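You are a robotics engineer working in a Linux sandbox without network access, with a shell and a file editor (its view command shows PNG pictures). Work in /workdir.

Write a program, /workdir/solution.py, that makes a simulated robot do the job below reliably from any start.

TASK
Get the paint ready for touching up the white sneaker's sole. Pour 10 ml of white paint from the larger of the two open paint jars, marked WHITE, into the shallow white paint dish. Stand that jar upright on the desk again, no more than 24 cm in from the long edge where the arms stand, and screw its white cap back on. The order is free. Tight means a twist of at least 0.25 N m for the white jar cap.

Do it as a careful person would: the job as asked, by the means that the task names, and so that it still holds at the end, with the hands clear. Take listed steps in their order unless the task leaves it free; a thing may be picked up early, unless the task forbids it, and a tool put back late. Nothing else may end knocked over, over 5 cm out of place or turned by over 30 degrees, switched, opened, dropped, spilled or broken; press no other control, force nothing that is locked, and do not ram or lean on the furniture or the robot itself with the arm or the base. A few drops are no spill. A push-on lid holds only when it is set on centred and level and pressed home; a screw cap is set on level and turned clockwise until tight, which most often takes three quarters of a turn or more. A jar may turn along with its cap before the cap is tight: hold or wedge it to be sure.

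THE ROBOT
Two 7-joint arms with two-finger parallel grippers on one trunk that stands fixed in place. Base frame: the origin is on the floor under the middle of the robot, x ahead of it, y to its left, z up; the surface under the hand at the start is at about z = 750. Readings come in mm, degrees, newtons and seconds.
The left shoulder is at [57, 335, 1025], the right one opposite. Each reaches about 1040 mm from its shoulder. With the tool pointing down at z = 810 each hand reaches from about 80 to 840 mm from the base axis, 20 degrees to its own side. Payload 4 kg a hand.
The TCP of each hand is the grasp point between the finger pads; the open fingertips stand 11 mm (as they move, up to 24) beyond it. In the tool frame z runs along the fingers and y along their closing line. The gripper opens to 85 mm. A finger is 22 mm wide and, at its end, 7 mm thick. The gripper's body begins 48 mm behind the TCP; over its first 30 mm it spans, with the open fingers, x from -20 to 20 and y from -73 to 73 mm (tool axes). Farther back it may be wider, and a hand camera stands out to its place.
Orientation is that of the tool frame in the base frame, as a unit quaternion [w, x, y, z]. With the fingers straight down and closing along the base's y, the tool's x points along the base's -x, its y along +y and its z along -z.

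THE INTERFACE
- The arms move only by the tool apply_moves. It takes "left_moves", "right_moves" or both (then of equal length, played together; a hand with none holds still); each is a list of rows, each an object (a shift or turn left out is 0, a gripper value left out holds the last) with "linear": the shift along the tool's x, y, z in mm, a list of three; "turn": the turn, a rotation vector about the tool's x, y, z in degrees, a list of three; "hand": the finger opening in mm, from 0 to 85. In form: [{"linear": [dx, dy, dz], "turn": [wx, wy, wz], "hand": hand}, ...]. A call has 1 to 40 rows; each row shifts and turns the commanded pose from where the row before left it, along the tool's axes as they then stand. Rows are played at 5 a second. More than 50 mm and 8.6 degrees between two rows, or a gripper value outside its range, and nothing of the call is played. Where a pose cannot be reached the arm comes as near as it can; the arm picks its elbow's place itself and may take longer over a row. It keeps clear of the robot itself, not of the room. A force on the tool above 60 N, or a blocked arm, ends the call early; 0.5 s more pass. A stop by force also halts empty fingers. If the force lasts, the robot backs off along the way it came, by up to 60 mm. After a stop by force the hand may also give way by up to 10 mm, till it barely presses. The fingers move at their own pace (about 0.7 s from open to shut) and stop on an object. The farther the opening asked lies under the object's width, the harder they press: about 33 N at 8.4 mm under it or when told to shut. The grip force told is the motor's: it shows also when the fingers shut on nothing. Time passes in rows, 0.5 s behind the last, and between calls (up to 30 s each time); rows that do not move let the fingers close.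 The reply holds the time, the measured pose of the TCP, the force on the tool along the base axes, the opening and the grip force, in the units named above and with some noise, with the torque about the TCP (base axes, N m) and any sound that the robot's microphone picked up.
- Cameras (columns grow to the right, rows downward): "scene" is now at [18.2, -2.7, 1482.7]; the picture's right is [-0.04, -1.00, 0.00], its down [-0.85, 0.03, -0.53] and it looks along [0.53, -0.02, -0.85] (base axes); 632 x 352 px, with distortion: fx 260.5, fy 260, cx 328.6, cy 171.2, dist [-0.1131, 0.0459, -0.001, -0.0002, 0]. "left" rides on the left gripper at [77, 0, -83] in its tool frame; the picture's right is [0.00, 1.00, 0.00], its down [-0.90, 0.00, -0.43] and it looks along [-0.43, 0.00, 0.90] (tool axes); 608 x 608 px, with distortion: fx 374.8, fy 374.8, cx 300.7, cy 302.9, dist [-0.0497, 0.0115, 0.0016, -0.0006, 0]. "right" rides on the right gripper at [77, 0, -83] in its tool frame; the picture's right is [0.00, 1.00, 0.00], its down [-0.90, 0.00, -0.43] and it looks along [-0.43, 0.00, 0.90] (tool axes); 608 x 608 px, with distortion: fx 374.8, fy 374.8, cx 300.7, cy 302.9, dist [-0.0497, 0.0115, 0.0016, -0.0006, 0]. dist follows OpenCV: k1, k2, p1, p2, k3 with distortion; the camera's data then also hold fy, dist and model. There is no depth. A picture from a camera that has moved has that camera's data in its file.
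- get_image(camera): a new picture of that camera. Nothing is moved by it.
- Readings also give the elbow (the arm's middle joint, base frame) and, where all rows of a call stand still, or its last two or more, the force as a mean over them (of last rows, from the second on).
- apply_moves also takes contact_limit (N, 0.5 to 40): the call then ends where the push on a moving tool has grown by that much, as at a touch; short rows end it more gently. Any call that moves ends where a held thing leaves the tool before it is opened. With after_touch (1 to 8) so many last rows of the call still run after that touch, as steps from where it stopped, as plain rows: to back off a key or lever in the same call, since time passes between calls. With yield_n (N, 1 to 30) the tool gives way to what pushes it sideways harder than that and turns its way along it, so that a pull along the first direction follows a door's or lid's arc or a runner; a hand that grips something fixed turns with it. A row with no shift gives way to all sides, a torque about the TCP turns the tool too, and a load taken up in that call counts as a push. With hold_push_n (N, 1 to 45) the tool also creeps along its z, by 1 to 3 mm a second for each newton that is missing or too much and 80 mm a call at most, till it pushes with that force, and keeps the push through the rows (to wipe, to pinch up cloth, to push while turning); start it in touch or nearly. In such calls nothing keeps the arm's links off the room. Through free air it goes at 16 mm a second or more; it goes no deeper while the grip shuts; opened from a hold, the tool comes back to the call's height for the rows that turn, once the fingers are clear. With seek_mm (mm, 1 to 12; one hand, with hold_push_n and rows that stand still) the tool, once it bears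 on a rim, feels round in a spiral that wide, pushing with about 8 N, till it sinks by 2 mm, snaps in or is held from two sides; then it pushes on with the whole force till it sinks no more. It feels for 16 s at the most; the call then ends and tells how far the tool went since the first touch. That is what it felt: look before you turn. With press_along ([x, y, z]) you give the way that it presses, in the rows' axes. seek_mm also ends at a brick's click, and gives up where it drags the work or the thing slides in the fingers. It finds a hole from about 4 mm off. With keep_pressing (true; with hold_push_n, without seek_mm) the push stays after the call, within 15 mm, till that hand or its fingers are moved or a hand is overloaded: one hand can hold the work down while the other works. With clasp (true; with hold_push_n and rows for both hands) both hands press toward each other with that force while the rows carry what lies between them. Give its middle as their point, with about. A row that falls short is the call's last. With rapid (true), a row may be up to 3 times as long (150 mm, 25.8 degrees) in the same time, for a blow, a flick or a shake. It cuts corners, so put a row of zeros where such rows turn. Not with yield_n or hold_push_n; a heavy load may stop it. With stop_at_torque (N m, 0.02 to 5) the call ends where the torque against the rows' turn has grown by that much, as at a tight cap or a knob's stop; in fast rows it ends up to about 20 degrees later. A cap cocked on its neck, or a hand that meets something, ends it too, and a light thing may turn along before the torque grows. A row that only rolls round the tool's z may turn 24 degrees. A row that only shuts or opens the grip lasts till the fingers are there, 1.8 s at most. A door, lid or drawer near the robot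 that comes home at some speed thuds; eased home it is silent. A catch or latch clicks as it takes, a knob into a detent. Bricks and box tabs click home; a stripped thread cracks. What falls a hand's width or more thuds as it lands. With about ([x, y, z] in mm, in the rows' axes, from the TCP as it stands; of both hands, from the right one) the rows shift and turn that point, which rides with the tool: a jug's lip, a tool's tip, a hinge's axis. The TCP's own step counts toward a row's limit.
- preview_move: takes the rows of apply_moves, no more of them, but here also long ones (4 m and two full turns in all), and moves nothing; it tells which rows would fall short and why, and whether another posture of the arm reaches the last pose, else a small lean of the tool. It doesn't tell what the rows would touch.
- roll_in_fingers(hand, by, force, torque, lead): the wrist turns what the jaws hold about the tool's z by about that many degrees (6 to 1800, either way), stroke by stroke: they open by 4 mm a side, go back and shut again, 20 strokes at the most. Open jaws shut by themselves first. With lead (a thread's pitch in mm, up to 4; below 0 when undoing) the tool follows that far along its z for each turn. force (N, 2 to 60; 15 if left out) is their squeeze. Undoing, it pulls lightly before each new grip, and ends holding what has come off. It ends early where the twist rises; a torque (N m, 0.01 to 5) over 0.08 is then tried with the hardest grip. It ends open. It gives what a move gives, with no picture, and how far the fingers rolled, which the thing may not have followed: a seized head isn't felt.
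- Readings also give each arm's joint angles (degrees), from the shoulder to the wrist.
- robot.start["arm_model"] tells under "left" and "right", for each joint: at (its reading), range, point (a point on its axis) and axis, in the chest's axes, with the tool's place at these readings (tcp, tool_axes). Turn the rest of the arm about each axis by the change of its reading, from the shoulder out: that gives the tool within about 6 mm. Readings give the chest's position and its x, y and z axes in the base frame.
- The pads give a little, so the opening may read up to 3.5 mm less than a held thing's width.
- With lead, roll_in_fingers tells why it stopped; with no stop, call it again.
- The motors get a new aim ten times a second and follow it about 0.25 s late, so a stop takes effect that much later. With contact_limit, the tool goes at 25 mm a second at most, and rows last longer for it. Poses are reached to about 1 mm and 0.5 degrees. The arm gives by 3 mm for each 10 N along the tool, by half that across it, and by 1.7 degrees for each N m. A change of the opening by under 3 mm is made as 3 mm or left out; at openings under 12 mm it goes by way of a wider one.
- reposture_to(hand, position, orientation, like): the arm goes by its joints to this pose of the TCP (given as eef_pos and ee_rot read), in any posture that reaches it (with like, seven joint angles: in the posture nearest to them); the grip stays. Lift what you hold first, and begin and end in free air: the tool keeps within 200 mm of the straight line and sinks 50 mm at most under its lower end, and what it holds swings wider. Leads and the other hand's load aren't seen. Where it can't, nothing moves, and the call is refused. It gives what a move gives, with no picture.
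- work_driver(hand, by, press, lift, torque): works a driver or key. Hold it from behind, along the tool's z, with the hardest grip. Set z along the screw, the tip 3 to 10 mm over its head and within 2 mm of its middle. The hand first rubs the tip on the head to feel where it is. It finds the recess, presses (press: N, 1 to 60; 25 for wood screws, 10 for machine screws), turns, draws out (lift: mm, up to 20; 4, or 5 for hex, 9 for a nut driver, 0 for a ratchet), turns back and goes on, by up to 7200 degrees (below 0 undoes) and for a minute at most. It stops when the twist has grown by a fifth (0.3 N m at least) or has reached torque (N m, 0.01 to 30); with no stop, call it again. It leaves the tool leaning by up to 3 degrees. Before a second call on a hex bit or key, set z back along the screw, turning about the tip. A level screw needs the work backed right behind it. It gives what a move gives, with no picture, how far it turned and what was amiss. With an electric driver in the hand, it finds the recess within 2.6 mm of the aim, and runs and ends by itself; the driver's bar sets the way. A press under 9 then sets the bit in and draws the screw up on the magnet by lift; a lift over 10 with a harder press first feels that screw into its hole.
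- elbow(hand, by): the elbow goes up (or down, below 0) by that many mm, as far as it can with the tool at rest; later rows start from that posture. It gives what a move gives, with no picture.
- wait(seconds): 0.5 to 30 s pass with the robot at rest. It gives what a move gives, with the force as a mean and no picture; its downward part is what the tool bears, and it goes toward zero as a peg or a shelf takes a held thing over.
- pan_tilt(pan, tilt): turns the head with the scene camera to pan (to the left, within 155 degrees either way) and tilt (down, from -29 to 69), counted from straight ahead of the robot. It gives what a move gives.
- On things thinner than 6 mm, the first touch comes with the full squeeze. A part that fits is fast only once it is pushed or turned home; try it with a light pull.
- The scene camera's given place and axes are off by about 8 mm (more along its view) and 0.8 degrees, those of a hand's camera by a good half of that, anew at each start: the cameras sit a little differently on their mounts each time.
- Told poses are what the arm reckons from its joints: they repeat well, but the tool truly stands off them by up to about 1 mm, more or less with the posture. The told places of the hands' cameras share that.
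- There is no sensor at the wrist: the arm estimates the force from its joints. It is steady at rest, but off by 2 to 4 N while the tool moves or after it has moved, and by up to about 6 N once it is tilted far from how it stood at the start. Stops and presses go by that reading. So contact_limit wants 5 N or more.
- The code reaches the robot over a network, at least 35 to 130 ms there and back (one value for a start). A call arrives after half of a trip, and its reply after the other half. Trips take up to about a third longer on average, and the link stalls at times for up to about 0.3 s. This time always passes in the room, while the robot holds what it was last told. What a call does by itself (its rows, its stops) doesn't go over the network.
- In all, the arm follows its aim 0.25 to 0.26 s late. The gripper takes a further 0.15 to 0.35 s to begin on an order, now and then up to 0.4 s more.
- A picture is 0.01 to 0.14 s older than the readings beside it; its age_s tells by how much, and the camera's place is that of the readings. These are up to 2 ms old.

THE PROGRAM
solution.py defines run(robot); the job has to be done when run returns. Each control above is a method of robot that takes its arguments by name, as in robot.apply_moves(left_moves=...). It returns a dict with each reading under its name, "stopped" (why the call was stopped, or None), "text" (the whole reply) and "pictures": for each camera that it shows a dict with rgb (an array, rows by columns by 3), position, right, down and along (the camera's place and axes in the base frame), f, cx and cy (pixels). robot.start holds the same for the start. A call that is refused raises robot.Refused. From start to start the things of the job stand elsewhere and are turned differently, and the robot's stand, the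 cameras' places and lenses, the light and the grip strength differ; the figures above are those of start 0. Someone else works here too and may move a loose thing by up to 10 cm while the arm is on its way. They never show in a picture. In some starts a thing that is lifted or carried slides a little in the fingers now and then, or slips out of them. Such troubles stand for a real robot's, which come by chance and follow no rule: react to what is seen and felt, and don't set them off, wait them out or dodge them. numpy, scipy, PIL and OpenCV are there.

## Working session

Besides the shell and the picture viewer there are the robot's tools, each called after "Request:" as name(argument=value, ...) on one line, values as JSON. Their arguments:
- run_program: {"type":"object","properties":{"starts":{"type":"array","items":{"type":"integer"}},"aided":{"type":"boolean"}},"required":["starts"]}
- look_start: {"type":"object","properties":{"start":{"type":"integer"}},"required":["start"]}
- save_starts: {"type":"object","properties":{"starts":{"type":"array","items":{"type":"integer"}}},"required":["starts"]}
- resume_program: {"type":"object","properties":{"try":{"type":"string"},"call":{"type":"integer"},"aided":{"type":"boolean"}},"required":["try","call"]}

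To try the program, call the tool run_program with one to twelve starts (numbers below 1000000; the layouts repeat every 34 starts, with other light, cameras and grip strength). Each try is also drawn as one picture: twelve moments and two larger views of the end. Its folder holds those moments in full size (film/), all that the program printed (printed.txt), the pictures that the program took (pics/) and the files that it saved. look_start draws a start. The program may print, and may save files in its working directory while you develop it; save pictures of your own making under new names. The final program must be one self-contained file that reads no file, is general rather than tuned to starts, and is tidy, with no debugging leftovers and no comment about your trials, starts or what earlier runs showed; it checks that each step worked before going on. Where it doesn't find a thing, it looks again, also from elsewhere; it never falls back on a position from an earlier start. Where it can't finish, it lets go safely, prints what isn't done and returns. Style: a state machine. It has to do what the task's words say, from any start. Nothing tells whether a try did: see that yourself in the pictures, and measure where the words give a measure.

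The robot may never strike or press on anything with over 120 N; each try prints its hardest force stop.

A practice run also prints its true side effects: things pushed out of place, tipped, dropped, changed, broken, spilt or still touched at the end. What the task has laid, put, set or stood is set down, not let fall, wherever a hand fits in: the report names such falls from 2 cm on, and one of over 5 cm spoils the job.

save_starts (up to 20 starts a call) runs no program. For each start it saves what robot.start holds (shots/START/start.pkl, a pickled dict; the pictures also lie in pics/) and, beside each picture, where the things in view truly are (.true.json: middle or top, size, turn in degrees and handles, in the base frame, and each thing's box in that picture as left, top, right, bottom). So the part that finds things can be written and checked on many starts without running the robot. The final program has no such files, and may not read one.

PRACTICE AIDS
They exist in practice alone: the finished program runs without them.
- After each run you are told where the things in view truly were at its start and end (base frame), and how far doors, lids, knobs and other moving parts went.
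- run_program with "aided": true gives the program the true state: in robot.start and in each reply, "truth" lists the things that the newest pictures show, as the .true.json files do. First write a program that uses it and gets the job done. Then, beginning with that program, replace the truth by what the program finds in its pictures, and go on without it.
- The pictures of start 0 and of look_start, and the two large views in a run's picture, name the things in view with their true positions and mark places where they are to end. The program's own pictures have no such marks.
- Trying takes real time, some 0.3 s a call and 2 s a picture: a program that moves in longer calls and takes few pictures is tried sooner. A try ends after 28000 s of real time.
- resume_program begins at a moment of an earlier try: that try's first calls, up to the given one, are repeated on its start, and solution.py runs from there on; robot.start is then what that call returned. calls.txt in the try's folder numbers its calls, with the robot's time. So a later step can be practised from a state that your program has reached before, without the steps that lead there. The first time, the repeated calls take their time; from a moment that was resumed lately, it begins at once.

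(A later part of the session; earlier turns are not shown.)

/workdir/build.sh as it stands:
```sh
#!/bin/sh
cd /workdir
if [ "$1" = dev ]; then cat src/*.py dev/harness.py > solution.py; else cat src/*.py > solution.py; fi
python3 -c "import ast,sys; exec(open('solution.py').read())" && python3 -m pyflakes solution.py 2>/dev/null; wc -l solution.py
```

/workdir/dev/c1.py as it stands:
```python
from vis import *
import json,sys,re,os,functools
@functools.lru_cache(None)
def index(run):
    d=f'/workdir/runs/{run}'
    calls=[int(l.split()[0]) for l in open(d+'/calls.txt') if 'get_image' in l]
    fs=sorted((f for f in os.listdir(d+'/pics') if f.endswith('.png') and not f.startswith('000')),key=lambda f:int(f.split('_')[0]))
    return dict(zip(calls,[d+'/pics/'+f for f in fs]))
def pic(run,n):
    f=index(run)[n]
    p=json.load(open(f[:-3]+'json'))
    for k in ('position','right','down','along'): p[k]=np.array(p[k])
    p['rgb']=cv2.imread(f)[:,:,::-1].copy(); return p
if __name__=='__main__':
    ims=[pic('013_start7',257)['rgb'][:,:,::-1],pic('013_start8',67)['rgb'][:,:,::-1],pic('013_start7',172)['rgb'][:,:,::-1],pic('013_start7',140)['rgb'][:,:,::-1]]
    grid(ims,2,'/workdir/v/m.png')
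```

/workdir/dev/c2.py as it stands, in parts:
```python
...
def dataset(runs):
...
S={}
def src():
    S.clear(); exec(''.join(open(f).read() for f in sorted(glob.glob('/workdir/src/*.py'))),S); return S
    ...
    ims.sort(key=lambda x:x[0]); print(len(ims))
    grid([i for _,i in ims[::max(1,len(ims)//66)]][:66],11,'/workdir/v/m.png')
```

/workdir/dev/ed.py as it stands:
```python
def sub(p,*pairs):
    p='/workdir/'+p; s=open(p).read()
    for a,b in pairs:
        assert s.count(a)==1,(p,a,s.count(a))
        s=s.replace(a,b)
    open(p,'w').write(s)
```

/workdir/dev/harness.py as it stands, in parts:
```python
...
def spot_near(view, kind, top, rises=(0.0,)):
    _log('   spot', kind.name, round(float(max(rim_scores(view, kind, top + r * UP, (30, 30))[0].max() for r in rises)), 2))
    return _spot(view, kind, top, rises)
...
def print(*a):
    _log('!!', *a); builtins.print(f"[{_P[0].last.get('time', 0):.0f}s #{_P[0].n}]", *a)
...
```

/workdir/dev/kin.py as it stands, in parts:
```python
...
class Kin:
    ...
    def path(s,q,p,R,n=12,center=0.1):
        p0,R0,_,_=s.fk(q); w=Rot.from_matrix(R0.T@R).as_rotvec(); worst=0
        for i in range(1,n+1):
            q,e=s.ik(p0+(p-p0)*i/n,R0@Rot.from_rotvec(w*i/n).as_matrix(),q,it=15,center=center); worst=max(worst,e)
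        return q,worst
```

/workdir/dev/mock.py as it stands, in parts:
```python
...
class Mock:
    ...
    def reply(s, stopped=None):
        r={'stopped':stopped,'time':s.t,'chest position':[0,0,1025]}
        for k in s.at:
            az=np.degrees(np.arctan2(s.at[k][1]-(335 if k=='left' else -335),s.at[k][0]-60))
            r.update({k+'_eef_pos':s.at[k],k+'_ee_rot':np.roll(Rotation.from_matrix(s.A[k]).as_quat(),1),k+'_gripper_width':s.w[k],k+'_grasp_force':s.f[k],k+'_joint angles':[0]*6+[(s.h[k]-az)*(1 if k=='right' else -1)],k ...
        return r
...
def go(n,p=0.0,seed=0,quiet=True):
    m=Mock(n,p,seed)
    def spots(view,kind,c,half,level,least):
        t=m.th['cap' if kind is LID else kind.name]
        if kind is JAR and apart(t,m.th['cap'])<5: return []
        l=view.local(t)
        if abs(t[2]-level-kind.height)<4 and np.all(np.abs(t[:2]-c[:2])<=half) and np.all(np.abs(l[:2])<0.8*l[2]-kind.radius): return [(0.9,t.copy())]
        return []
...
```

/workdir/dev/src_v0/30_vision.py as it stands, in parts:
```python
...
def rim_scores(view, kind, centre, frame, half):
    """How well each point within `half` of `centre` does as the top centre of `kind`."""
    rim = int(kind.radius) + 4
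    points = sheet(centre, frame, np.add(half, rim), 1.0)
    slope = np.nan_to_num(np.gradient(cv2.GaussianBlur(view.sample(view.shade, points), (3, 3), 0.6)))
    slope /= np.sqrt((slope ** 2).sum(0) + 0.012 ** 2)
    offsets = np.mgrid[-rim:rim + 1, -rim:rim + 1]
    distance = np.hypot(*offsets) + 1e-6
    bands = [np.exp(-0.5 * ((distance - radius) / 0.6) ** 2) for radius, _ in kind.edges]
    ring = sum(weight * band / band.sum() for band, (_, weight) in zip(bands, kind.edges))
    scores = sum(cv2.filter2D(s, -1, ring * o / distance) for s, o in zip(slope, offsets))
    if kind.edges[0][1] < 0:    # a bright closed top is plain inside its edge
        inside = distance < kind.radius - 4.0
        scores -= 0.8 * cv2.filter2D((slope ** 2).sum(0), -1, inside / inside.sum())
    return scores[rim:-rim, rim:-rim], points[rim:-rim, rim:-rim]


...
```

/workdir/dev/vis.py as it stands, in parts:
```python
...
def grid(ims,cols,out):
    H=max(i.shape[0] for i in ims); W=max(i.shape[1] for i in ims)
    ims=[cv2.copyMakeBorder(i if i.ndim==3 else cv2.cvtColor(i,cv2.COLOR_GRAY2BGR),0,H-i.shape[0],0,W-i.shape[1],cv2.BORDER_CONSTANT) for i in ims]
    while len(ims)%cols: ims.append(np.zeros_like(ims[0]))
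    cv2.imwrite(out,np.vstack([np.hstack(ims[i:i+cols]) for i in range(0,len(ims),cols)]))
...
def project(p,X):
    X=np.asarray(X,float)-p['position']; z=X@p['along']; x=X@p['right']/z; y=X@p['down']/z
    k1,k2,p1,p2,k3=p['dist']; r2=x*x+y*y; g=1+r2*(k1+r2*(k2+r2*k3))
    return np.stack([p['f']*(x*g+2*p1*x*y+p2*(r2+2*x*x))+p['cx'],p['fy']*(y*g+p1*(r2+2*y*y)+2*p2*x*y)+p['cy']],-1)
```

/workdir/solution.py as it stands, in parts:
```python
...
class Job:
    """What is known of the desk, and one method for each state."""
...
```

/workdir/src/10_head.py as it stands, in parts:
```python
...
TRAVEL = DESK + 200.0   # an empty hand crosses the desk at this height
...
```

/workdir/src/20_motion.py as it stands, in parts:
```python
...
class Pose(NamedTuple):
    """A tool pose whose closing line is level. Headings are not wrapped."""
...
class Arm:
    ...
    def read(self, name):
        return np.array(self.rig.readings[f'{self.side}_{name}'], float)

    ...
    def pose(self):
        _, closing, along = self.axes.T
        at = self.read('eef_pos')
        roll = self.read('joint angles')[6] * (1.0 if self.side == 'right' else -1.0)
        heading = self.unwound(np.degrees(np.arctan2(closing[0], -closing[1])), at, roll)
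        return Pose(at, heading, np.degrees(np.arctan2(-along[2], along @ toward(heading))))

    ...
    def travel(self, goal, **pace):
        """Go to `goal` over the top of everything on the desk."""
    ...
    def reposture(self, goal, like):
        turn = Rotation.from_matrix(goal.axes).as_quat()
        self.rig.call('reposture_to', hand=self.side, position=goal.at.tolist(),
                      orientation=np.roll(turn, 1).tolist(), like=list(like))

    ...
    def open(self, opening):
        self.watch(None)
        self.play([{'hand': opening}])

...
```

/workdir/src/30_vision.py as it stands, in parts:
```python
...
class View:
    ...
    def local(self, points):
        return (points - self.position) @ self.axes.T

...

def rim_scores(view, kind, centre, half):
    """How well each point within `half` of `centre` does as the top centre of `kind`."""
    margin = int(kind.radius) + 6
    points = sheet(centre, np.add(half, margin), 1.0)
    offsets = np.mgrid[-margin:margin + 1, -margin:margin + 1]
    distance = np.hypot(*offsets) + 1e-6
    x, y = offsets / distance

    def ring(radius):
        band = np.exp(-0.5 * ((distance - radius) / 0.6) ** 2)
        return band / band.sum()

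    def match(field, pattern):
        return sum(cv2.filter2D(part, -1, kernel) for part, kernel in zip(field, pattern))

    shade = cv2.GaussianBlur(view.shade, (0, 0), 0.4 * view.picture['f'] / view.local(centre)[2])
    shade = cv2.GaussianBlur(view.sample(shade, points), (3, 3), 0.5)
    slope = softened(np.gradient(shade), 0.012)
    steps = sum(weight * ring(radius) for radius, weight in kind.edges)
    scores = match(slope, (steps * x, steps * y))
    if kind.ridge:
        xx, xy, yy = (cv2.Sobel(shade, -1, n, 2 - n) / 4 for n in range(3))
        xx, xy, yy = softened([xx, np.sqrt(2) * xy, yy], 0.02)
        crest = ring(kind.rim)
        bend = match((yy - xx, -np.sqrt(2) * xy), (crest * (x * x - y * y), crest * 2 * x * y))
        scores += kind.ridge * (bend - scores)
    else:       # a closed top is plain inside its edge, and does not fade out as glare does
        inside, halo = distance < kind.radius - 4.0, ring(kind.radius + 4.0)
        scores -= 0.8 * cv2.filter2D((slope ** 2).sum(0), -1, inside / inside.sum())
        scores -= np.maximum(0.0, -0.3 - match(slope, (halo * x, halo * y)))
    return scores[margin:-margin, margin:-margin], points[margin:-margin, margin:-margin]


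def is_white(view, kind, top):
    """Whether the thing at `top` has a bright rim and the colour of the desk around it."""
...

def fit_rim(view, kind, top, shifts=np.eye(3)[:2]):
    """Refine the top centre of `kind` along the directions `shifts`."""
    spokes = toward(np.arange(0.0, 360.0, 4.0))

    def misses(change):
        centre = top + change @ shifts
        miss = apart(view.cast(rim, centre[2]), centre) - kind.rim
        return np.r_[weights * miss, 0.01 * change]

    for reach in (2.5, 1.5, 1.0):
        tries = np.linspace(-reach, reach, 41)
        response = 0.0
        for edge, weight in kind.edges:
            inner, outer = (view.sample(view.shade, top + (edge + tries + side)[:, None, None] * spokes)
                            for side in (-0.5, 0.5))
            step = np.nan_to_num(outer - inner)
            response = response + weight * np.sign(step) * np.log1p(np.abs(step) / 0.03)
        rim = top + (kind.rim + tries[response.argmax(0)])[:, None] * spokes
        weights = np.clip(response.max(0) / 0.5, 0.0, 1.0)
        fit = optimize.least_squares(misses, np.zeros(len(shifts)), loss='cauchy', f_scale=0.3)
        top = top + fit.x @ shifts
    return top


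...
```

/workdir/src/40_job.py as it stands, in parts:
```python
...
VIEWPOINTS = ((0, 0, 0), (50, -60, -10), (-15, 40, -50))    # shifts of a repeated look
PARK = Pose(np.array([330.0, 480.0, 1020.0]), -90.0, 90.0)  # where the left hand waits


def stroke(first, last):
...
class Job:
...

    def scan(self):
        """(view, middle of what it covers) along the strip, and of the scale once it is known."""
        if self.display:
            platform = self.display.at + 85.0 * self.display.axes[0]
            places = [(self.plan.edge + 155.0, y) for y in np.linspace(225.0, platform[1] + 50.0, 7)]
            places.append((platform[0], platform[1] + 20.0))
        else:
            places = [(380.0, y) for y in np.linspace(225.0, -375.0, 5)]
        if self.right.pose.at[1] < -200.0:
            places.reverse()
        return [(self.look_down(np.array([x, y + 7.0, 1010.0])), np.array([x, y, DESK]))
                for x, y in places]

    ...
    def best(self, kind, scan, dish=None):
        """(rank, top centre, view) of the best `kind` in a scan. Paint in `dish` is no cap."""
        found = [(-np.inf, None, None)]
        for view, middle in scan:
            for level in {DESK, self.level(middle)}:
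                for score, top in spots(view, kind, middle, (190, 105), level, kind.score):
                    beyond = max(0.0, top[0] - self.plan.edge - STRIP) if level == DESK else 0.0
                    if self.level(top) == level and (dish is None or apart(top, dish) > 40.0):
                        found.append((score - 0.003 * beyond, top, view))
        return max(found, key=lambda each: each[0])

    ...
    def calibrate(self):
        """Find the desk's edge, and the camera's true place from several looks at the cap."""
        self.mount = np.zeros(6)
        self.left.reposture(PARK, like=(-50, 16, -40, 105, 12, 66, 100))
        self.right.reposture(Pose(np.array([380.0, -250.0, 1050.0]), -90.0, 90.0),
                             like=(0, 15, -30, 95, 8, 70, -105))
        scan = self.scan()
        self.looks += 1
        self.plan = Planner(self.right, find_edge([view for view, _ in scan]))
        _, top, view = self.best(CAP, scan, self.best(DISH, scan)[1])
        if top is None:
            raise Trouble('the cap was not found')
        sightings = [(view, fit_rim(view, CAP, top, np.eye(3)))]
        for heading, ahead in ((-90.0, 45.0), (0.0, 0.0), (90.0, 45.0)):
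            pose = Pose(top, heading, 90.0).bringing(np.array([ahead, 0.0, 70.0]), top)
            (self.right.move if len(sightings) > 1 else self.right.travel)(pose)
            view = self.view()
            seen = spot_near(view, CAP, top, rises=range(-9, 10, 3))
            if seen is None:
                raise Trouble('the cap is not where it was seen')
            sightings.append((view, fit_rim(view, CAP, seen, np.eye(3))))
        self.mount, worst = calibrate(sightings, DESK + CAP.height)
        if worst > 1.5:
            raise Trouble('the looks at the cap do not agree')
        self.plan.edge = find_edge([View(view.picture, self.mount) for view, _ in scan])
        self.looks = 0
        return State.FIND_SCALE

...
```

```bash
cd /workdir; grep -B7 "FETCH_CAP: the cap" runs/019_start10/log.txt | head -9 | cut -c1-150; grep "spot cap\|spot jar" runs/019_start4/log.txt | awk '{printf "%s:%s ",$2,$NF}'; echo; grep "check" runs/019_start4/log.txt | tr -d '\n'; echo; grep " r n" runs/019_start4/log.txt | awk '{n=substr($1,2)+0} n>=395 && n<=418' | sed 's/ w .* J/ J/' | cut -c1-170; grep cap_turn runs/019_start4/log.txt | awk '{printf "%s:%s ",$2,$4}'; cd dev;  cat > c4.py <<'E'
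from c2 import *
ims=[]
for run,n in (('019_start10',214),('019_start10',239),('019_start4',301)):
    ix=index(run); n=min(ix,key=lambda k:abs(k-n)); im=pic(run,n)['rgb'][:,:,::-1].copy(); im=cv2.resize(im,(450,450),interpolation=cv2.INTER_AREA); cv2.putText(im,str(n),(2,14),0,0.5,(0,0,255),1); ims.append(im)
grid(ims,3,'/workdir/v/m.png')
E
python3 c4.py
```

```text
   spot cap 0.86
   check cap [0.0, 0.0, 0.0]
   sight cap [331.0, 130.5, 762.0] ('err', [1.0, 0.5])
#212 293.8 r n2 [331.2, 131.1, 791.5] -60.1 90.0 w 64.0 0.0 F [-0.2, 0.4, 0.8] Tz 0.03 J [55, 47, -7, 86, 7, 48, -125] 
#213 294.7 r n1 [330.9, 130.3, 790.9] -59.8 90.1 w 64.0 0.1 F [-0.3, -0.2, 0.5] Tz -0.03 J [55, 47, -7, 87, 7, 47, -125] 
#214 pic [('jar', [276.0, 218.0, 771.0], 0), ('dish', [318.0, -101.0, 764.0], 0), ('cap', [330.0, 130.0, 756.0], 0)]
   spot cap 0.3
!! FETCH_CAP: the cap is not where it was seen
--
cap:0.95 cap:0.61 cap:0.94 jar:0.53 jar:0.58 cap:0.85 cap:0.4 jar:0.62 cap:0.74 cap:0.25 cap:0.77 cap:0.26 cap:0.79 cap:0.24 cap:0.78 cap:0.22 cap:0.74 cap:0.27 
   check dish [0.0, 0.0, 0.0]   check dish [-1.0, 1.0, 0.0]   check jar [0.0, -1.0, 0.0]   check jar [1.0, -1.0, 0.0]   check dish [0.0, -2.0, 0.0]   check dish [0.0, 0.0, 0.0]   check dish [0.0, 1.0, 0.0]   check dish [1.0, 0.0, 0.0]   check cap [1.0, 0.0, 0.0]   check cap [0.0, -2.0, 0.0]   check jar [1.0, -1.0, 0.0]   check cap on the jar [0.0, -1.0, 0.0]   check cap on the jar [0.0, 0.0, 0.0]   check cap on the jar [0.0, -1.0, 0.0]   check cap on the jar [1.0, -1.0, 0.0]   check cap on the jar [-1.0, 0.0, 0.0]
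#396 526.3 r n1 [273.3, 172.3, 825.4] -61.8 90.0 J [93, 51, 48, 84, -41, 62, -99] 
#397 527.4 r n3 [273.5, 172.2, 895.1] -61.8 89.9 J [94, 47, 52, 79, -37, 71, -101] 
#398 529.1 r n2 [274.2, 172.1, 949.2] -61.8 89.9 J [93, 44, 53, 74, -34, 78, -104] 
#399 530.7 r n4 [357.9, 231.0, 1010.8] -90.2 90.2 J [76, 54, 54, 37, -42, 100, -137] 
#401 532.8 r n4 [357.6, 71.1, 1010.0] -90.2 90.2 J [87, 37, 62, 78, -32, 84, -117] 
#403 534.2 r n4 [357.4, -93.0, 1010.3] -90.0 90.2 J [90, 21, 70, 101, -21, 73, -104] 
#405 535.6 r n4 [357.7, -254.2, 1009.8] -89.9 90.1 J [88, 4, 80, 112, -5, 67, -96] 
#407 537.0 r n4 [357.6, -417.0, 1011.9] -89.8 89.8 J [85, -10, 94, 112, 11, 67, -85] 
#409 538.4 r n4 [356.7, -579.1, 1010.7] -90.2 89.9 J [87, -26, 107, 100, 26, 74, -76] 
#411 540.0 r n4 [357.5, -741.0, 1010.8] -90.2 89.8 J [90, -41, 115, 76, 37, 85, -63] 
#413 541.8 r n5 [555.9, -742.1, 1010.4] -90.2 89.9 J [126, -58, 123, 32, 47, 102, -63] 
#415 548.7 r n23 [333.8, -32.1, 962.4] -68.2 90.0 J [175, -44, 94, 103, 45, 78, -160] 
#416 550.0 r n6 [334.2, -31.8, 963.5] -68.2 90.1 J [175, -46, 92, 103, 47, 80, -162] 
#417 550.7 r n6 [335.1, -29.6, 964.6] -68.8 90.2 J [176, -47, 90, 103, 49, 81, -164] 
#418 551.5 r n6 [335.2, -28.3, 965.4] -68.8 90.6 J [175, -44, 94, 102, 45, 78, -160] 
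56:0.15 112:0.14 168:-0.03 224:0.02 277:-0.06 280:0.64 224:-0.06 168:0.08 111:-0.04 55:-0.08 -1:-0.12 -57:-0.08 
```

View /workdir/v/m.png

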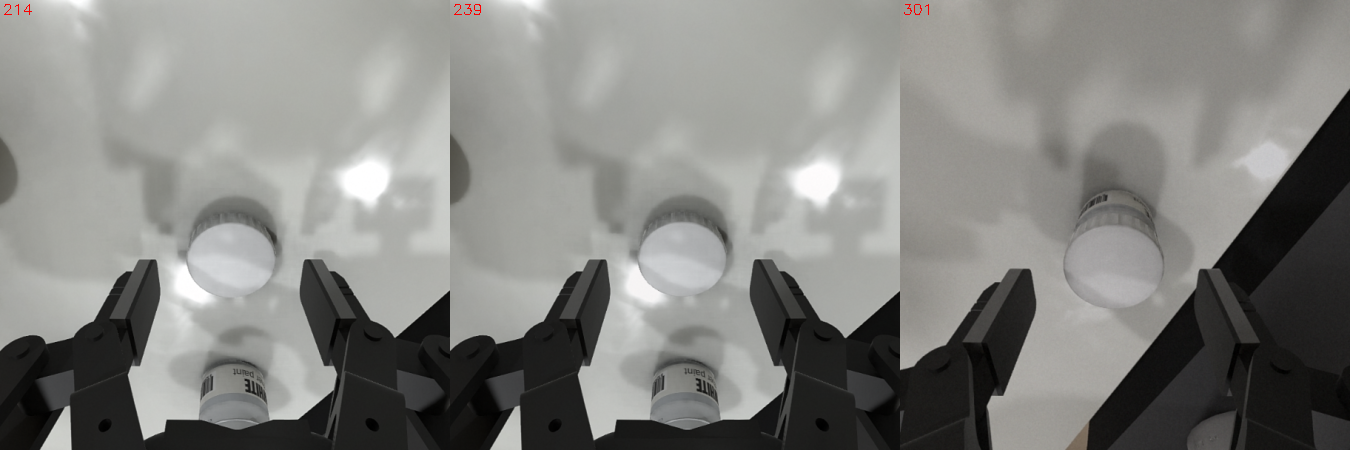

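```bash
cd /workdir/dev; python3 - <<'E'
from ed import sub
sub('src/30_vision.py',
("""def rim_scores(view, kind, centre, half):
    \"\"\"How well each point within `half` of `centre` does as the top centre of `kind`.\"\"\"
""","""def rim_scores(view, kind, centre, half, shaded=False):
    \"\"\"How well each point within `half` of `centre` does as the top centre of `kind`.

    In the hand's shadow a rim may be darker than the desk, so there its mere outline counts too.
    \"\"\"
"""),
("""    def ring(radius):
        band = np.exp(-0.5 * ((distance - radius) / 0.6) ** 2)
""","""    def ring(radius, width=0.6):
        band = np.exp(-0.5 * ((distance - radius) / width) ** 2)
"""),
("""    def match(field, pattern):
        return sum(cv2.filter2D(part, -1, kernel) for part, kernel in zip(field, pattern))
""","""    def match(field, band, pattern):
        return sum(cv2.filter2D(f, -1, band * p) for f, p in zip(field, pattern))
"""),
("""    x, y = offsets / distance
""","""    outward = offsets / distance
"""),
("""    steps = sum(weight * ring(radius) for radius, weight in kind.edges)
    scores = match(slope, (steps * x, steps * y))
""","""    scores = match(slope, sum(weight * ring(radius) for radius, weight in kind.edges), outward)
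"""),
("""        crest = ring(kind.rim)
        bend = match((yy - xx, -np.sqrt(2) * xy), (crest * (x * x - y * y), crest * 2 * x * y))
        scores += kind.ridge * (bend - scores)
""","""        crest = match((yy - xx, -np.sqrt(2) * xy), ring(kind.rim), doubled(outward))
        scores += kind.ridge * (crest - scores)
"""),
("""        inside, halo = distance < kind.radius - 4.0, ring(kind.radius + 4.0)
""","""        inside = distance < kind.radius - 4.0
"""),
("""-0.3 - match(slope, (halo * x, halo * y)))
""","""-0.3 - match(slope, ring(kind.radius + 4.0), outward))
    if shaded:
        scores = 0.4 * scores + 0.6 * match(doubled(slope), ring(kind.rim, 0.9), doubled(outward))
"""),
("""def rim_scores(""","""def doubled(field):
    \"\"\"Plane vectors with their angles doubled, so that opposite ones become alike.\"\"\"
    x, y = field
    return x * x - y * y, 2 * x * y


def rim_scores("""))
E
cat > c6.py <<'E'
from c2 import *
src()
sheet,View,apart,toward=S['sheet'],S['View'],S['apart'],S['toward']
runs=[os.path.basename(r) for a in sys.argv[1:] for r in sorted(glob.glob(f'/workdir/runs/{a}_*'))]
R={}; seen=set()
for d in dataset(runs):
    if d['mount'] is None or d['state'] in('find_scale','survey'): continue
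    p=pic(d['run'],d['n']); key=(d['run'],tuple(np.round(p['position']/10)),tuple(np.round(p['along']*10)),str(d['truth']))
    if key in seen or p['position'][2]>1020: continue
    seen.add(key); v=View(p,d['mount'])
    if d['state']=='pour' and p['along'][2]>-0.86 and p['position'][1]<-600 and p['position'][0]>500: continue
    for name,dz in (('jar',21),('dish',15),('cap',6)):
        kind=S[name.upper()]; t=d['truth'].get(name)
        if t is None or t[1]>2: continue
        top=t[0]+[0,0,dz]; lev=top[2]-kind.height
        if name=='cap' and abs(top[2]-796)<3: kind=S['LID']; lev=750
        cov=name=='jar' and 'cap' in d['truth'] and d['truth']['cap'][0][2]>780 and apart(d['truth']['cap'][0],top)<30
        uv=project(p,top)
        if min(abs(lev-750),abs(lev-768))>2.5 or cov or not(200<uv[0]<400 and 60<uv[1]<420 and v.local(top)[2]<200): continue
        top[2]=(750 if lev<760 else 768)+kind.height
        sc,pts=S['rim_scores'](v,kind,top,(100,100),True); dist=apart(pts,top); at=pts[dist<4][sc[dist<4].argmax()]
        R.setdefault(kind.name,[]).append((sc[dist<4].max(),sc[(dist>6)&(dist<45)].max(),sc[dist>30].max(),S['is_white'](v,kind,at),d['run'],d['n'],d['state']))
for k,r in R.items():
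    a=np.array([x[:4] for x in r]); r.sort()
    print(k,len(r),'true',np.percentile(a[:,0],[0,10,50]).round(2),'beside',np.percentile(a[:,1],[50,100]).round(2),'far',np.percentile(a[:,2],[50,90,100]).round(2),'white',a[:,3].mean(),[(round(float(x[0]),2),x[4][:3]+x[4][9:],*x[5:]) for x in r[:3]])
E
python3 c6.py 013 014 019 2>&1 | cut -c1-260; cd ..; for f in runs/014_*/log.txt runs/013_start{0,12,24,33}/log.txt; do awk '/^==/{s=$2} s=="close_jar"{exit} / r n/{match($0,/J \[[^]]*\]/); split(substr($0,RSTART+3,RLENGTH-4),j,", "); if(m==""||j[2]+0<m){m=j[2]+0;l=s" "$1" "substr($0,RSTART,RLENGTH)}} END{print l}' $f; done
```

```text
cap 67 true [0.36 0.51 0.87] beside [0.24 0.39] far [0.33 0.4  0.48] white 1.0 [(0.36, '0130', 208, 'fetch_cap'), (0.39, '01333', 220, 'fetch_cap'), (0.45, '0149', 187, 'fetch_cap')]
dish 198 true [0.17 0.3  0.39] beside [0.36 0.7 ] far [0.29 0.34 0.39] white 1.0 [(0.17, '01312', 135, 'pour'), (0.18, '0137', 197, 'pour'), (0.18, '0145', 91, 'pour')]
jar 39 true [0.39 0.57 0.66] beside [0.39 0.52] far [0.32 0.45 0.56] white 1.0 [(0.39, '01910', 63, 'dish_to_scale'), (0.47, '01910', 59, 'dish_to_scale'), (0.55, '01910', 89, 'pour')]
cap on the jar 5 true [0.48 0.49 0.73] beside [0.23 0.3 ] far [0.3  0.31 0.32] white 1.0 [(0.48, '0194', 301, 'close_jar'), (0.51, '0194', 324, 'close_jar'), (0.73, '0194', 393, 'close_jar')]
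survey #310 J [26, 2, 12, 111, -1, 66, -103]
survey #190 J [39, 2, 26, 111, -1, 67, -103]
survey #143 J [-17, 2, -7, 111, 0, 67, -80]
survey #222 J [-8, 2, 4, 112, 0, 66, -78]
survey #143 J [-37, 3, -27, 111, 1, 66, -80]
survey #170 J [-11, 2, 6, 111, 0, 66, -73]
calibrate #3 J [-18, 2, -11, 111, 1, 66, -83]
calibrate #3 J [-22, 2, -15, 111, 0, 66, -83]
survey #296 J [45, -1, 31, 114, 0, 67, -105]
calibrate #3 J [-18, 2, -12, 111, 1, 66, -84]
```

```bash
cd /workdir/dev; python3 - <<'E'
from ed import sub
s=open('/workdir/src/30_vision.py').read()
a=s.index('def spots('); b=s.index('def fit_rim(')
s=s[:a]+'''def spots(view, kind, centre, half, level, close=False):
    """(score, top centre) of each `kind` that stands on `level` within `half` of `centre`."""
    centre = np.array([*centre[:2], level + kind.height])
    scores, points = rim_scores(view, kind, centre, half, close)
    found = []
    while scores.max() >= (0.33 if close else kind.score):
        best = np.unravel_index(scores.argmax(), scores.shape)
        if is_white(view, kind, points[best]):
            found.append((scores[best], points[best]))
        scores[apart(points, points[best]) < kind.radius] = -1.0
    return found


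def spot_near(view, kind, top, rises=(0.0,)):
    """Top centre of the `kind` that a close look shows near `top`, or None."""
    found = [each for rise in rises
             for each in spots(view, kind, top, (30, 30), top[2] - kind.height + rise, close=True)]
    return max(found, key=lambda each: each[0], default=(0.0, None))[1]


'''+s[b:]
s=s.replace("half, shaded=False):","half, close):").replace("    if shaded:","    if close:").replace("In the hand's shadow a rim may be darker than the desk, so there its mere outline counts too.","From `close` by, the hand may shade a rim darker than the desk, so its outline counts too.")
open('/workdir/src/30_vision.py','w').write(s)
sub('src/40_job.py',("level, kind.score):","level):"),
("""        if self.right.pose.at[1] < -200.0:
            places.reverse()
""","""        self.unwind()
"""),
("for x, y in places]","for x, y in reversed(places)]"),
("""    def scan(self):""","""    def unwind(self):
        \"\"\"Bring the right arm back to the posture with the elbow high.\"\"\"
        try:
            self.right.travel(READY)
        except Trouble:
            if self.right.pose.at[2] < TRAVEL - 15.0:
                raise
        self.right.reposture(READY, like=(0, 20, -30, 85, 10, 75, -115))

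    def scan(self):"""),
("""        self.right.reposture(Pose(np.array([380.0, -250.0, 1050.0]), -90.0, 90.0),
                             like=(0, 15, -30, 95, 8, 70, -105))
""",""),
("""# where the left hand waits
""","""# where the left hand waits
READY = Pose(np.array([450.0, -200.0, 1050.0]), -90.0, 90.0)    # where the right arm unwinds
"""))
sub('dev/harness.py',("(30, 30))[0].max()","(30, 30), True)[0].max()"))
sub('dev/mock.py',("level,least):","level,close=False):"))
E
cat > c7.py <<'E'
from c2 import *
src()
View,apart=S['View'],S['apart']
runs=[os.path.basename(r) for a in sys.argv[1:] for r in sorted(glob.glob(f'/workdir/runs/{a}_*'))]
R={}
for run in runs:
    D={d['n']:d for d in dataset([run])}; last=None; done=set()
    for l in open(f'/workdir/runs/{run}/log.txt'):
        m=re.match(r'#(\d+) pic',l)
        if m: last=int(m[1])
        m=re.match(r'   spot (jar|dish|cap on the jar|cap) ',l)
        if m and last in D and last not in done:
            done.add(last); d=D[last]; kind=S[{'cap on the jar':'LID'}.get(m[1],m[1].upper())]; t=d['truth'].get(m[1][:4].strip())
            if t is None: continue
            top=t[0]+[0,0,{'jar':21,'dish':15}.get(m[1],6)]; top[2]=(768 if top[2]-kind.height>760 else 750)+kind.height
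            v=View(pic(run,last),d['mount']); f=S['spots'](v,kind,top,(30,30),top[2]-kind.height,True)
            R.setdefault((m[1],d['state']),[]).append((round(float(f[0][0]),2),round(float(apart(f[0][1],top)),1),round(float(f[1][0]),2) if len(f)>1 else 0,run[:3]+run[9:],last) if f else (0,0,0,run[:3]+run[9:],last))
for k,r in sorted(R.items()): print(k,len(r),'med',np.median([x[0] for x in r]),'maxerr',max(x[1] for x in r),'second',max(x[2] for x in r),sorted(r)[:3])
E
python3 c7.py 013 014 019 | cut -c1-220
```

```text
('cap', 'calibrate') 42 med 0.9 maxerr 2.2 second 0 [(0.61, 1.4, 0, '01333', 16), (0.66, 1.4, 0, '0130', 16), (0.67, 0.0, 0, '0143', 16)]
('cap', 'fetch_cap') 32 med 0.86 maxerr 1.4 second 0 [(0.53, 0.0, 0, '0194', 208), (0.53, 1.0, 0, '01910', 428), (0.54, 1.0, 0, '01910', 285)]
('cap on the jar', 'close_jar') 10 med 0.62 maxerr 2.2 second 0 [(0.47, 1.4, 0, '0194', 347), (0.47, 2.2, 0, '0194', 372), (0.48, 1.4, 0, '0194', 301)]
('dish', 'dish_home') 29 med 0.72 maxerr 2.2 second 0 [(0.63, 1.0, 0, '0130', 183), (0.65, 0.0, 0, '01910', 184), (0.65, 1.4, 0, '0147', 260)]
('dish', 'dish_to_scale') 30 med 0.725 maxerr 8.9 second 0 [(0.61, 1.4, 0, '0194', 61), (0.64, 1.4, 0, '0130', 56), (0.66, 7.2, 0, '0130', 38)]
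('dish', 'pour') 14 med 0.48 maxerr 1.4 second 0 [(0.43, 1.0, 0, '01324', 158), (0.44, 1.0, 0, '0143', 246), (0.45, 1.0, 0, '0143', 174)]
('jar', 'fetch_cap') 11 med 0.63 maxerr 1.4 second 0 [(0.61, 0.0, 0, '01333', 220), (0.61, 1.0, 0, '0143', 357), (0.61, 1.4, 0, '0149', 187)]
('jar', 'pour') 27 med 0.67 maxerr 2.8 second 0.52 [(0.55, 2.2, 0.38, '01910', 89), (0.57, 1.0, 0.39, '0194', 87), (0.57, 2.8, 0.37, '01910', 91)]
('jar', 'stand_jar') 9 med 0.8 maxerr 1.4 second 0.5 [(0.74, 1.4, 0.42, '0147', 199), (0.75, 0.0, 0.48, '0137', 383), (0.77, 0.0, 0.47, '0137', 257)]
```

```bash
cd /workdir; ./build.sh dev; cat >> solution.py <<'E'
LEAST_TURN = 999.0
_off = Job.screw_off
def _so(self, start):
    global LEAST_TURN
    LEAST_TURN = 150.0
    _off(self, start)
Job.screw_off = _so
E
cd dev; python3 mock.py 0.01 | grep -c Done
```

```text
1248 solution.py
0
```

Request:
run_program(starts=[4,10], aided=true)

```text
start 4: the program ran to its end; ended at 525 s after 352 calls; force stops 0; side effects: none; picture: runs/020_start4/film.png
truly, at the start (base frame, mm): white paint jar middle [404.0, -134.0, 771.0], turned 157.0 degrees; white paint dish middle [299.0, -184.0, 764.0], turned 117.0 degrees; bare desk edge top [330.0, -125.0, 750.0], turned -180.0 degrees; red paint brush middle [485.0, -482.0, 838.0], turned 179.0 degrees; yellow paint brush middle [484.0, -469.0, 837.0], turned -178.0 degrees; yellow jar cap middle [484.0, 96.0, 789.0], turned -90.0 degrees; white jar cap middle [330.0, 80.0, 756.0], turned -180.0 degrees; yellow paint jar middle [484.0, 96.0, 771.0], turned -90.0 degrees; black jar cap middle [486.0, 172.0, 789.0], turned -90.0 degrees; brush pot middle [505.0, -475.0, 800.0], turned 180.0 degrees; red jar cap middle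 [547.0, 116.0, 789.0], turned -90.0 degrees; wax dauber middle [492.0, -392.0, 785.0], turned -180.0 degrees; black paint jar middle [486.0, 172.0, 771.0], turned -90.0 degrees; red paint jar middle [547.0, 116.0, 771.0], turned -90.0 degrees; rinsing cup middle [496.0, -313.0, 793.0], turned 180.0 degrees; folded cleaning cloth middle [555.0, -40.0, 753.0], its own corners [[617.0, 30.0, 751.0], [610.0, 31.0, 753.0], [611.0, 27.0, 754.0], [615.0, 23.0, 756.0]], 27% lying open
truly, at the end (base frame, mm): white paint jar middle [272.0, 172.0, 771.0], turned -46.0 degrees; white paint dish middle [298.0, -184.0, 764.0], turned 116.0 degrees; bare desk edge top [330.0, -125.0, 750.0], turned -180.0 degrees; white jar cap middle [272.0, 172.0, 789.0], turned -43.0 degrees; small spray bottle trigger middle [557.0, 535.0, 930.0], turned to -0.0 degrees (shut 0.0, open 20.0); black jar cap middle [486.0, 172.0, 789.0], turned -90.0 degrees; small spray bottle middle [530.0, 520.0, 862.0], turned -150.0 degrees; black paint jar middle [486.0, 172.0, 771.0], turned -90.0 degrees; yellow jar cap middle [484.0, 96.0, 789.0], turned -90.0 degrees; yellow paint jar middle [484.0, 96.0, 771.0], turned -90.0 degrees; red jar cap middle [547.0, 116.0, 789.0], turned -90.0 degrees; sponge middle [520.0, 380.0, 766.0]; red paint jar middle [547.0, 116.0, 771.0], turned -90.0 degrees; water bottle middle [530.0, 670.0, 856.0], turned -180.0 degrees; green jar cap middle [610.0, 128.0, 789.0], turned -90.0 degrees; green paint jar middle [610.0, 128.0, 771.0], turned -90.0 degrees
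truly, parts that move: left desk drawer slides from 0 (shut) to 220 (open) mm: 0 at the start, 0 to 0 on the way, 0 at the end; middle desk drawer slides from 0 (shut) to 220 (open) mm: 0 at the start, 0 to 0 on the way, 0 at the end; small spray bottle trigger turns from 0 (shut) to 20 (open) degrees: -0 at the start, -0 to -0 on the way, -0 at the end; kitchen scale tare button slides from 0 (shut) to 2 (open) mm: -0 at the start, -0 to -0 on the way, -0 at the end; eyelets drawer slides from 0 (shut) to 120 (open) mm: 0 at the start, 0 to 0 on the way, 0 at the end
[399s #265] CLOSE_JAR: the cap jammed early, so it sat askew
[525s #352] Done: 12 g of paint are in the dish, and the jar is shut tight.

start 10: the program ran to its end; ended at 590 s after 386 calls; force stops 0; side effects: none; picture: runs/020_start10/film.png
truly, at the start (base frame, mm): white paint jar middle [406.0, -115.0, 771.0], turned 177.0 degrees; white paint dish middle [257.0, -69.0, 764.0], turned 117.0 degrees; bare desk edge top [330.0, -75.0, 750.0], turned 180.0 degrees; red jar cap middle [547.0, 166.0, 789.0], turned -90.0 degrees; yellow jar cap middle [484.0, 146.0, 789.0], turned -90.0 degrees; black jar cap middle [486.0, 222.0, 789.0], turned -90.0 degrees; green jar cap middle [610.0, 178.0, 789.0], turned -90.0 degrees; red paint jar middle [547.0, 166.0, 771.0], turned -90.0 degrees; yellow paint jar middle [484.0, 146.0, 771.0], turned -90.0 degrees; black paint jar middle [486.0, 222.0, 771.0], turned -90.0 degrees; green paint jar middle [610.0, 178.0, 771.0], turned -90.0 degrees; red paint brush middle [484.0, -432.0, 838.0], turned 179.0 degrees; yellow paint brush middle [484.0, -419.0, 837.0], turned -178.0 degrees; mixing cup middle [685.0, 188.0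, 773.0], turned 180.0 degrees; folded cleaning cloth middle [555.0, 10.0, 753.0], its own corners [[617.0, 80.0, 751.0], [610.0, 80.0, 753.0], [611.0, 76.0, 754.0], [615.0, 73.0, 756.0]], 27% lying open; white jar cap middle [330.0, 130.0, 756.0], turned 180.0 degrees
truly, at the end (base frame, mm): white paint jar middle [278.0, 221.0, 771.0], turned -20.0 degrees; white paint dish middle [260.0, -67.0, 764.0], turned 116.0 degrees; bare desk edge top [330.0, -75.0, 750.0], turned 180.0 degrees; white jar cap middle [278.0, 221.0, 789.0], turned -52.0 degrees; black jar cap middle [486.0, 222.0, 789.0], turned -90.0 degrees; yellow jar cap middle [484.0, 146.0, 789.0], turned -90.0 degrees; black paint jar middle [486.0, 222.0, 771.0], turned -90.0 degrees; small spray bottle middle [530.0, 570.0, 862.0], turned -150.0 degrees; yellow paint jar middle [484.0, 146.0, 771.0], turned -90.0 degrees; red jar cap middle [547.0, 166.0, 789.0], turned -90.0 degrees; red paint jar middle [547.0, 166.0, 771.0], turned -90.0 degrees; sponge middle [520.0, 430.0, 766.0]; green jar cap middle [610.0, 178.0, 789.0], turned -90.0 degrees; green paint jar middle [610.0, 178.0, 771.0], turned -90.0 degrees; water bottle middle [530.0, 720.0, 856.0], turned 180.0 degrees; left desk drawer middle [309.0, 485.0, 633.0], slid to 0.0 (shut 0.0, open 220.0)
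truly, parts that move: left desk drawer slides from 0 (shut) to 220 (open) mm: 0 at the start, 0 to 0 on the way, 0 at the end; middle desk drawer slides from 0 (shut) to 220 (open) mm: 0 at the start, 0 to 0 on the way, 0 at the end; kitchen scale tare button slides from 0 (shut) to 2 (open) mm: -0 at the start, -0 to -0 on the way, -0 at the end; eyelets drawer slides from 0 (shut) to 120 (open) mm: 0 at the start, 0 to 0 on the way, 0 at the end; chalk drawer slides from 0 (shut) to 120 (open) mm: 0 at the start, 0 to 0 on the way, 0 at the end
[133s #81] POUR: the jar slipped in the fingers
[454s #299] CLOSE_JAR: the cap jammed early, so it sat askew
[590s #386] Done: 13 g of paint are in the dish, and the jar is shut tight.
```

```bash
cd /workdir; for s in 4 10; do grep cap_turn runs/020_start$s/log.txt | awk '{printf "%s:%s ",$2,$4}'; echo; done; cat > dev/jr.py <<'E'
import re,glob,sys,numpy as np
for f in sorted(glob.glob(f'/workdir/runs/{sys.argv[1]}_*/log.txt')):
    J=[];W=[];C=[];sp={};Fm=0;cal=''
    for l in open(f):
        m=re.match(r'#(\d+) \S+ r n\d+ .* F (\[.*?\]) .* J (\[.*?\])',l)
        if m: J.append(eval(m[3])); Fm=max(Fm,np.linalg.norm(eval(m[2])))
        if l.startswith('   weigh'): W.append(l.split()[1:])
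        if l.startswith('   cap_turn'): C.append(l.split()[1]+':'+l.split()[3])
        if l.startswith('   mount'): cal=l.split()[-1]
        m=re.match(r'   (spot|best) (jar|dish|cap on the jar|cap) (\S+)',l)
        if m and m[3]!='-inf': sp.setdefault(m[1][0]+m[2][0]+m[2][-1],[]).append(float(m[3]))
    J=np.array(J); print(f.split('/')[-2],'J1',J[:,0].min(),J[:,0].max(),'J2',J[:,1].min(),'J4',J[:,3].min(),'J6',J[:,5].max(),'F',round(Fm),'cal',cal,'g',W and W[0][1],W and W[-2:],'cap',' '.join(C[4:][-4:]),{k:min(v) for k,v in sorted(sp.items())})
E
python3 dev/jr.py 020; cd dev; python3 mock.py 0.0 0 2>&1 | tail -4
```

```text
57:0.06 113:0.01 168:0.03 225:0.05 260:-0.4 264:0.22 268:0.28 272:0.35 276:0.39 279:0.71 223:-0.17 167:-0.14 111:-0.09 55:-0.09 -1:-0.08 -58:-0.22 56:0.18 112:0.03 167:0.02 224:0.08 278:0.07 281:0.46 
56:0.3 112:0.31 168:0.22 224:0.23 274:0.17 277:0.69 222:0.2 165:0.28 109:0.31 53:0.29 -3:0.32 -59:0.25 56:0.42 112:0.47 168:0.38 224:0.36 279:0.8 290:0.06 293:0.82 
020_start10 J1 -85 84 J2 3 J4 33 J6 98 F 7 cal 0.58 g 18 [['54.0', '30'], ['22.0', '31']] cap 224:0.36 279:0.8 290:0.06 293:0.82 {'bcp': 0.96, 'bcr': 0.96, 'bdh': 0.74, 'bjr': 0.59, 'scp': 0.55, 'scr': 0.49, 'sdh': 0.46, 'sjr': 0.53}
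020_start4 J1 -94 84 J2 4 J4 30 J6 100 F 6 cal 0.31 g 18 [['56.0', '30'], ['22.0', '30']] cap 167:0.02 224:0.08 278:0.07 281:0.46 {'bcp': 0.92, 'bcr': 0.91, 'bdh': 0.76, 'bjr': 0.62, 'scp': 0.58, 'scr': 0.5, 'sdh': 0.45, 'sjr': 0.61}
0 sim 3341s pics 177 cpu 1.4 poured 11.9 jar [110.  70.] dish off 0 0 cap 6307 span [338. 705.] j7 [-171.  147.]  10 ['CLOSE_JAR: the cap does not get tight', 'CLOSE_JAR: the cap does not get tight', 'CLOSE_JAR: the cap does not get tight', 'CLOSE_JAR: the cap does not get tight', 'CLOSE_JAR: the cap does not get tight', 'CLOSE_JAR: the cap does not get tight', 'CLOSE_JAR: the cap does not get tight', 'CLOSE_JAR: the cap does not get tight', 'CLOSE_JAR: the cap does not get tight', 'CLOSE_JAR: the cap does not get tight', 'Not done: screwing the cap on tight; seeing the shut jar stand near the edge']
```

```bash
cd /workdir/dev; sed -i "s/\[0,0,0.8\*(s.turn>275)\]/[0,0,0.8*(s.turn>275)*(1 if k=='right' else -1)]/" mock.py; python3 mock.py 0.01 | grep -c Done; cd ..; ./build.sh dev
```

```text
34
1248 solution.py
```

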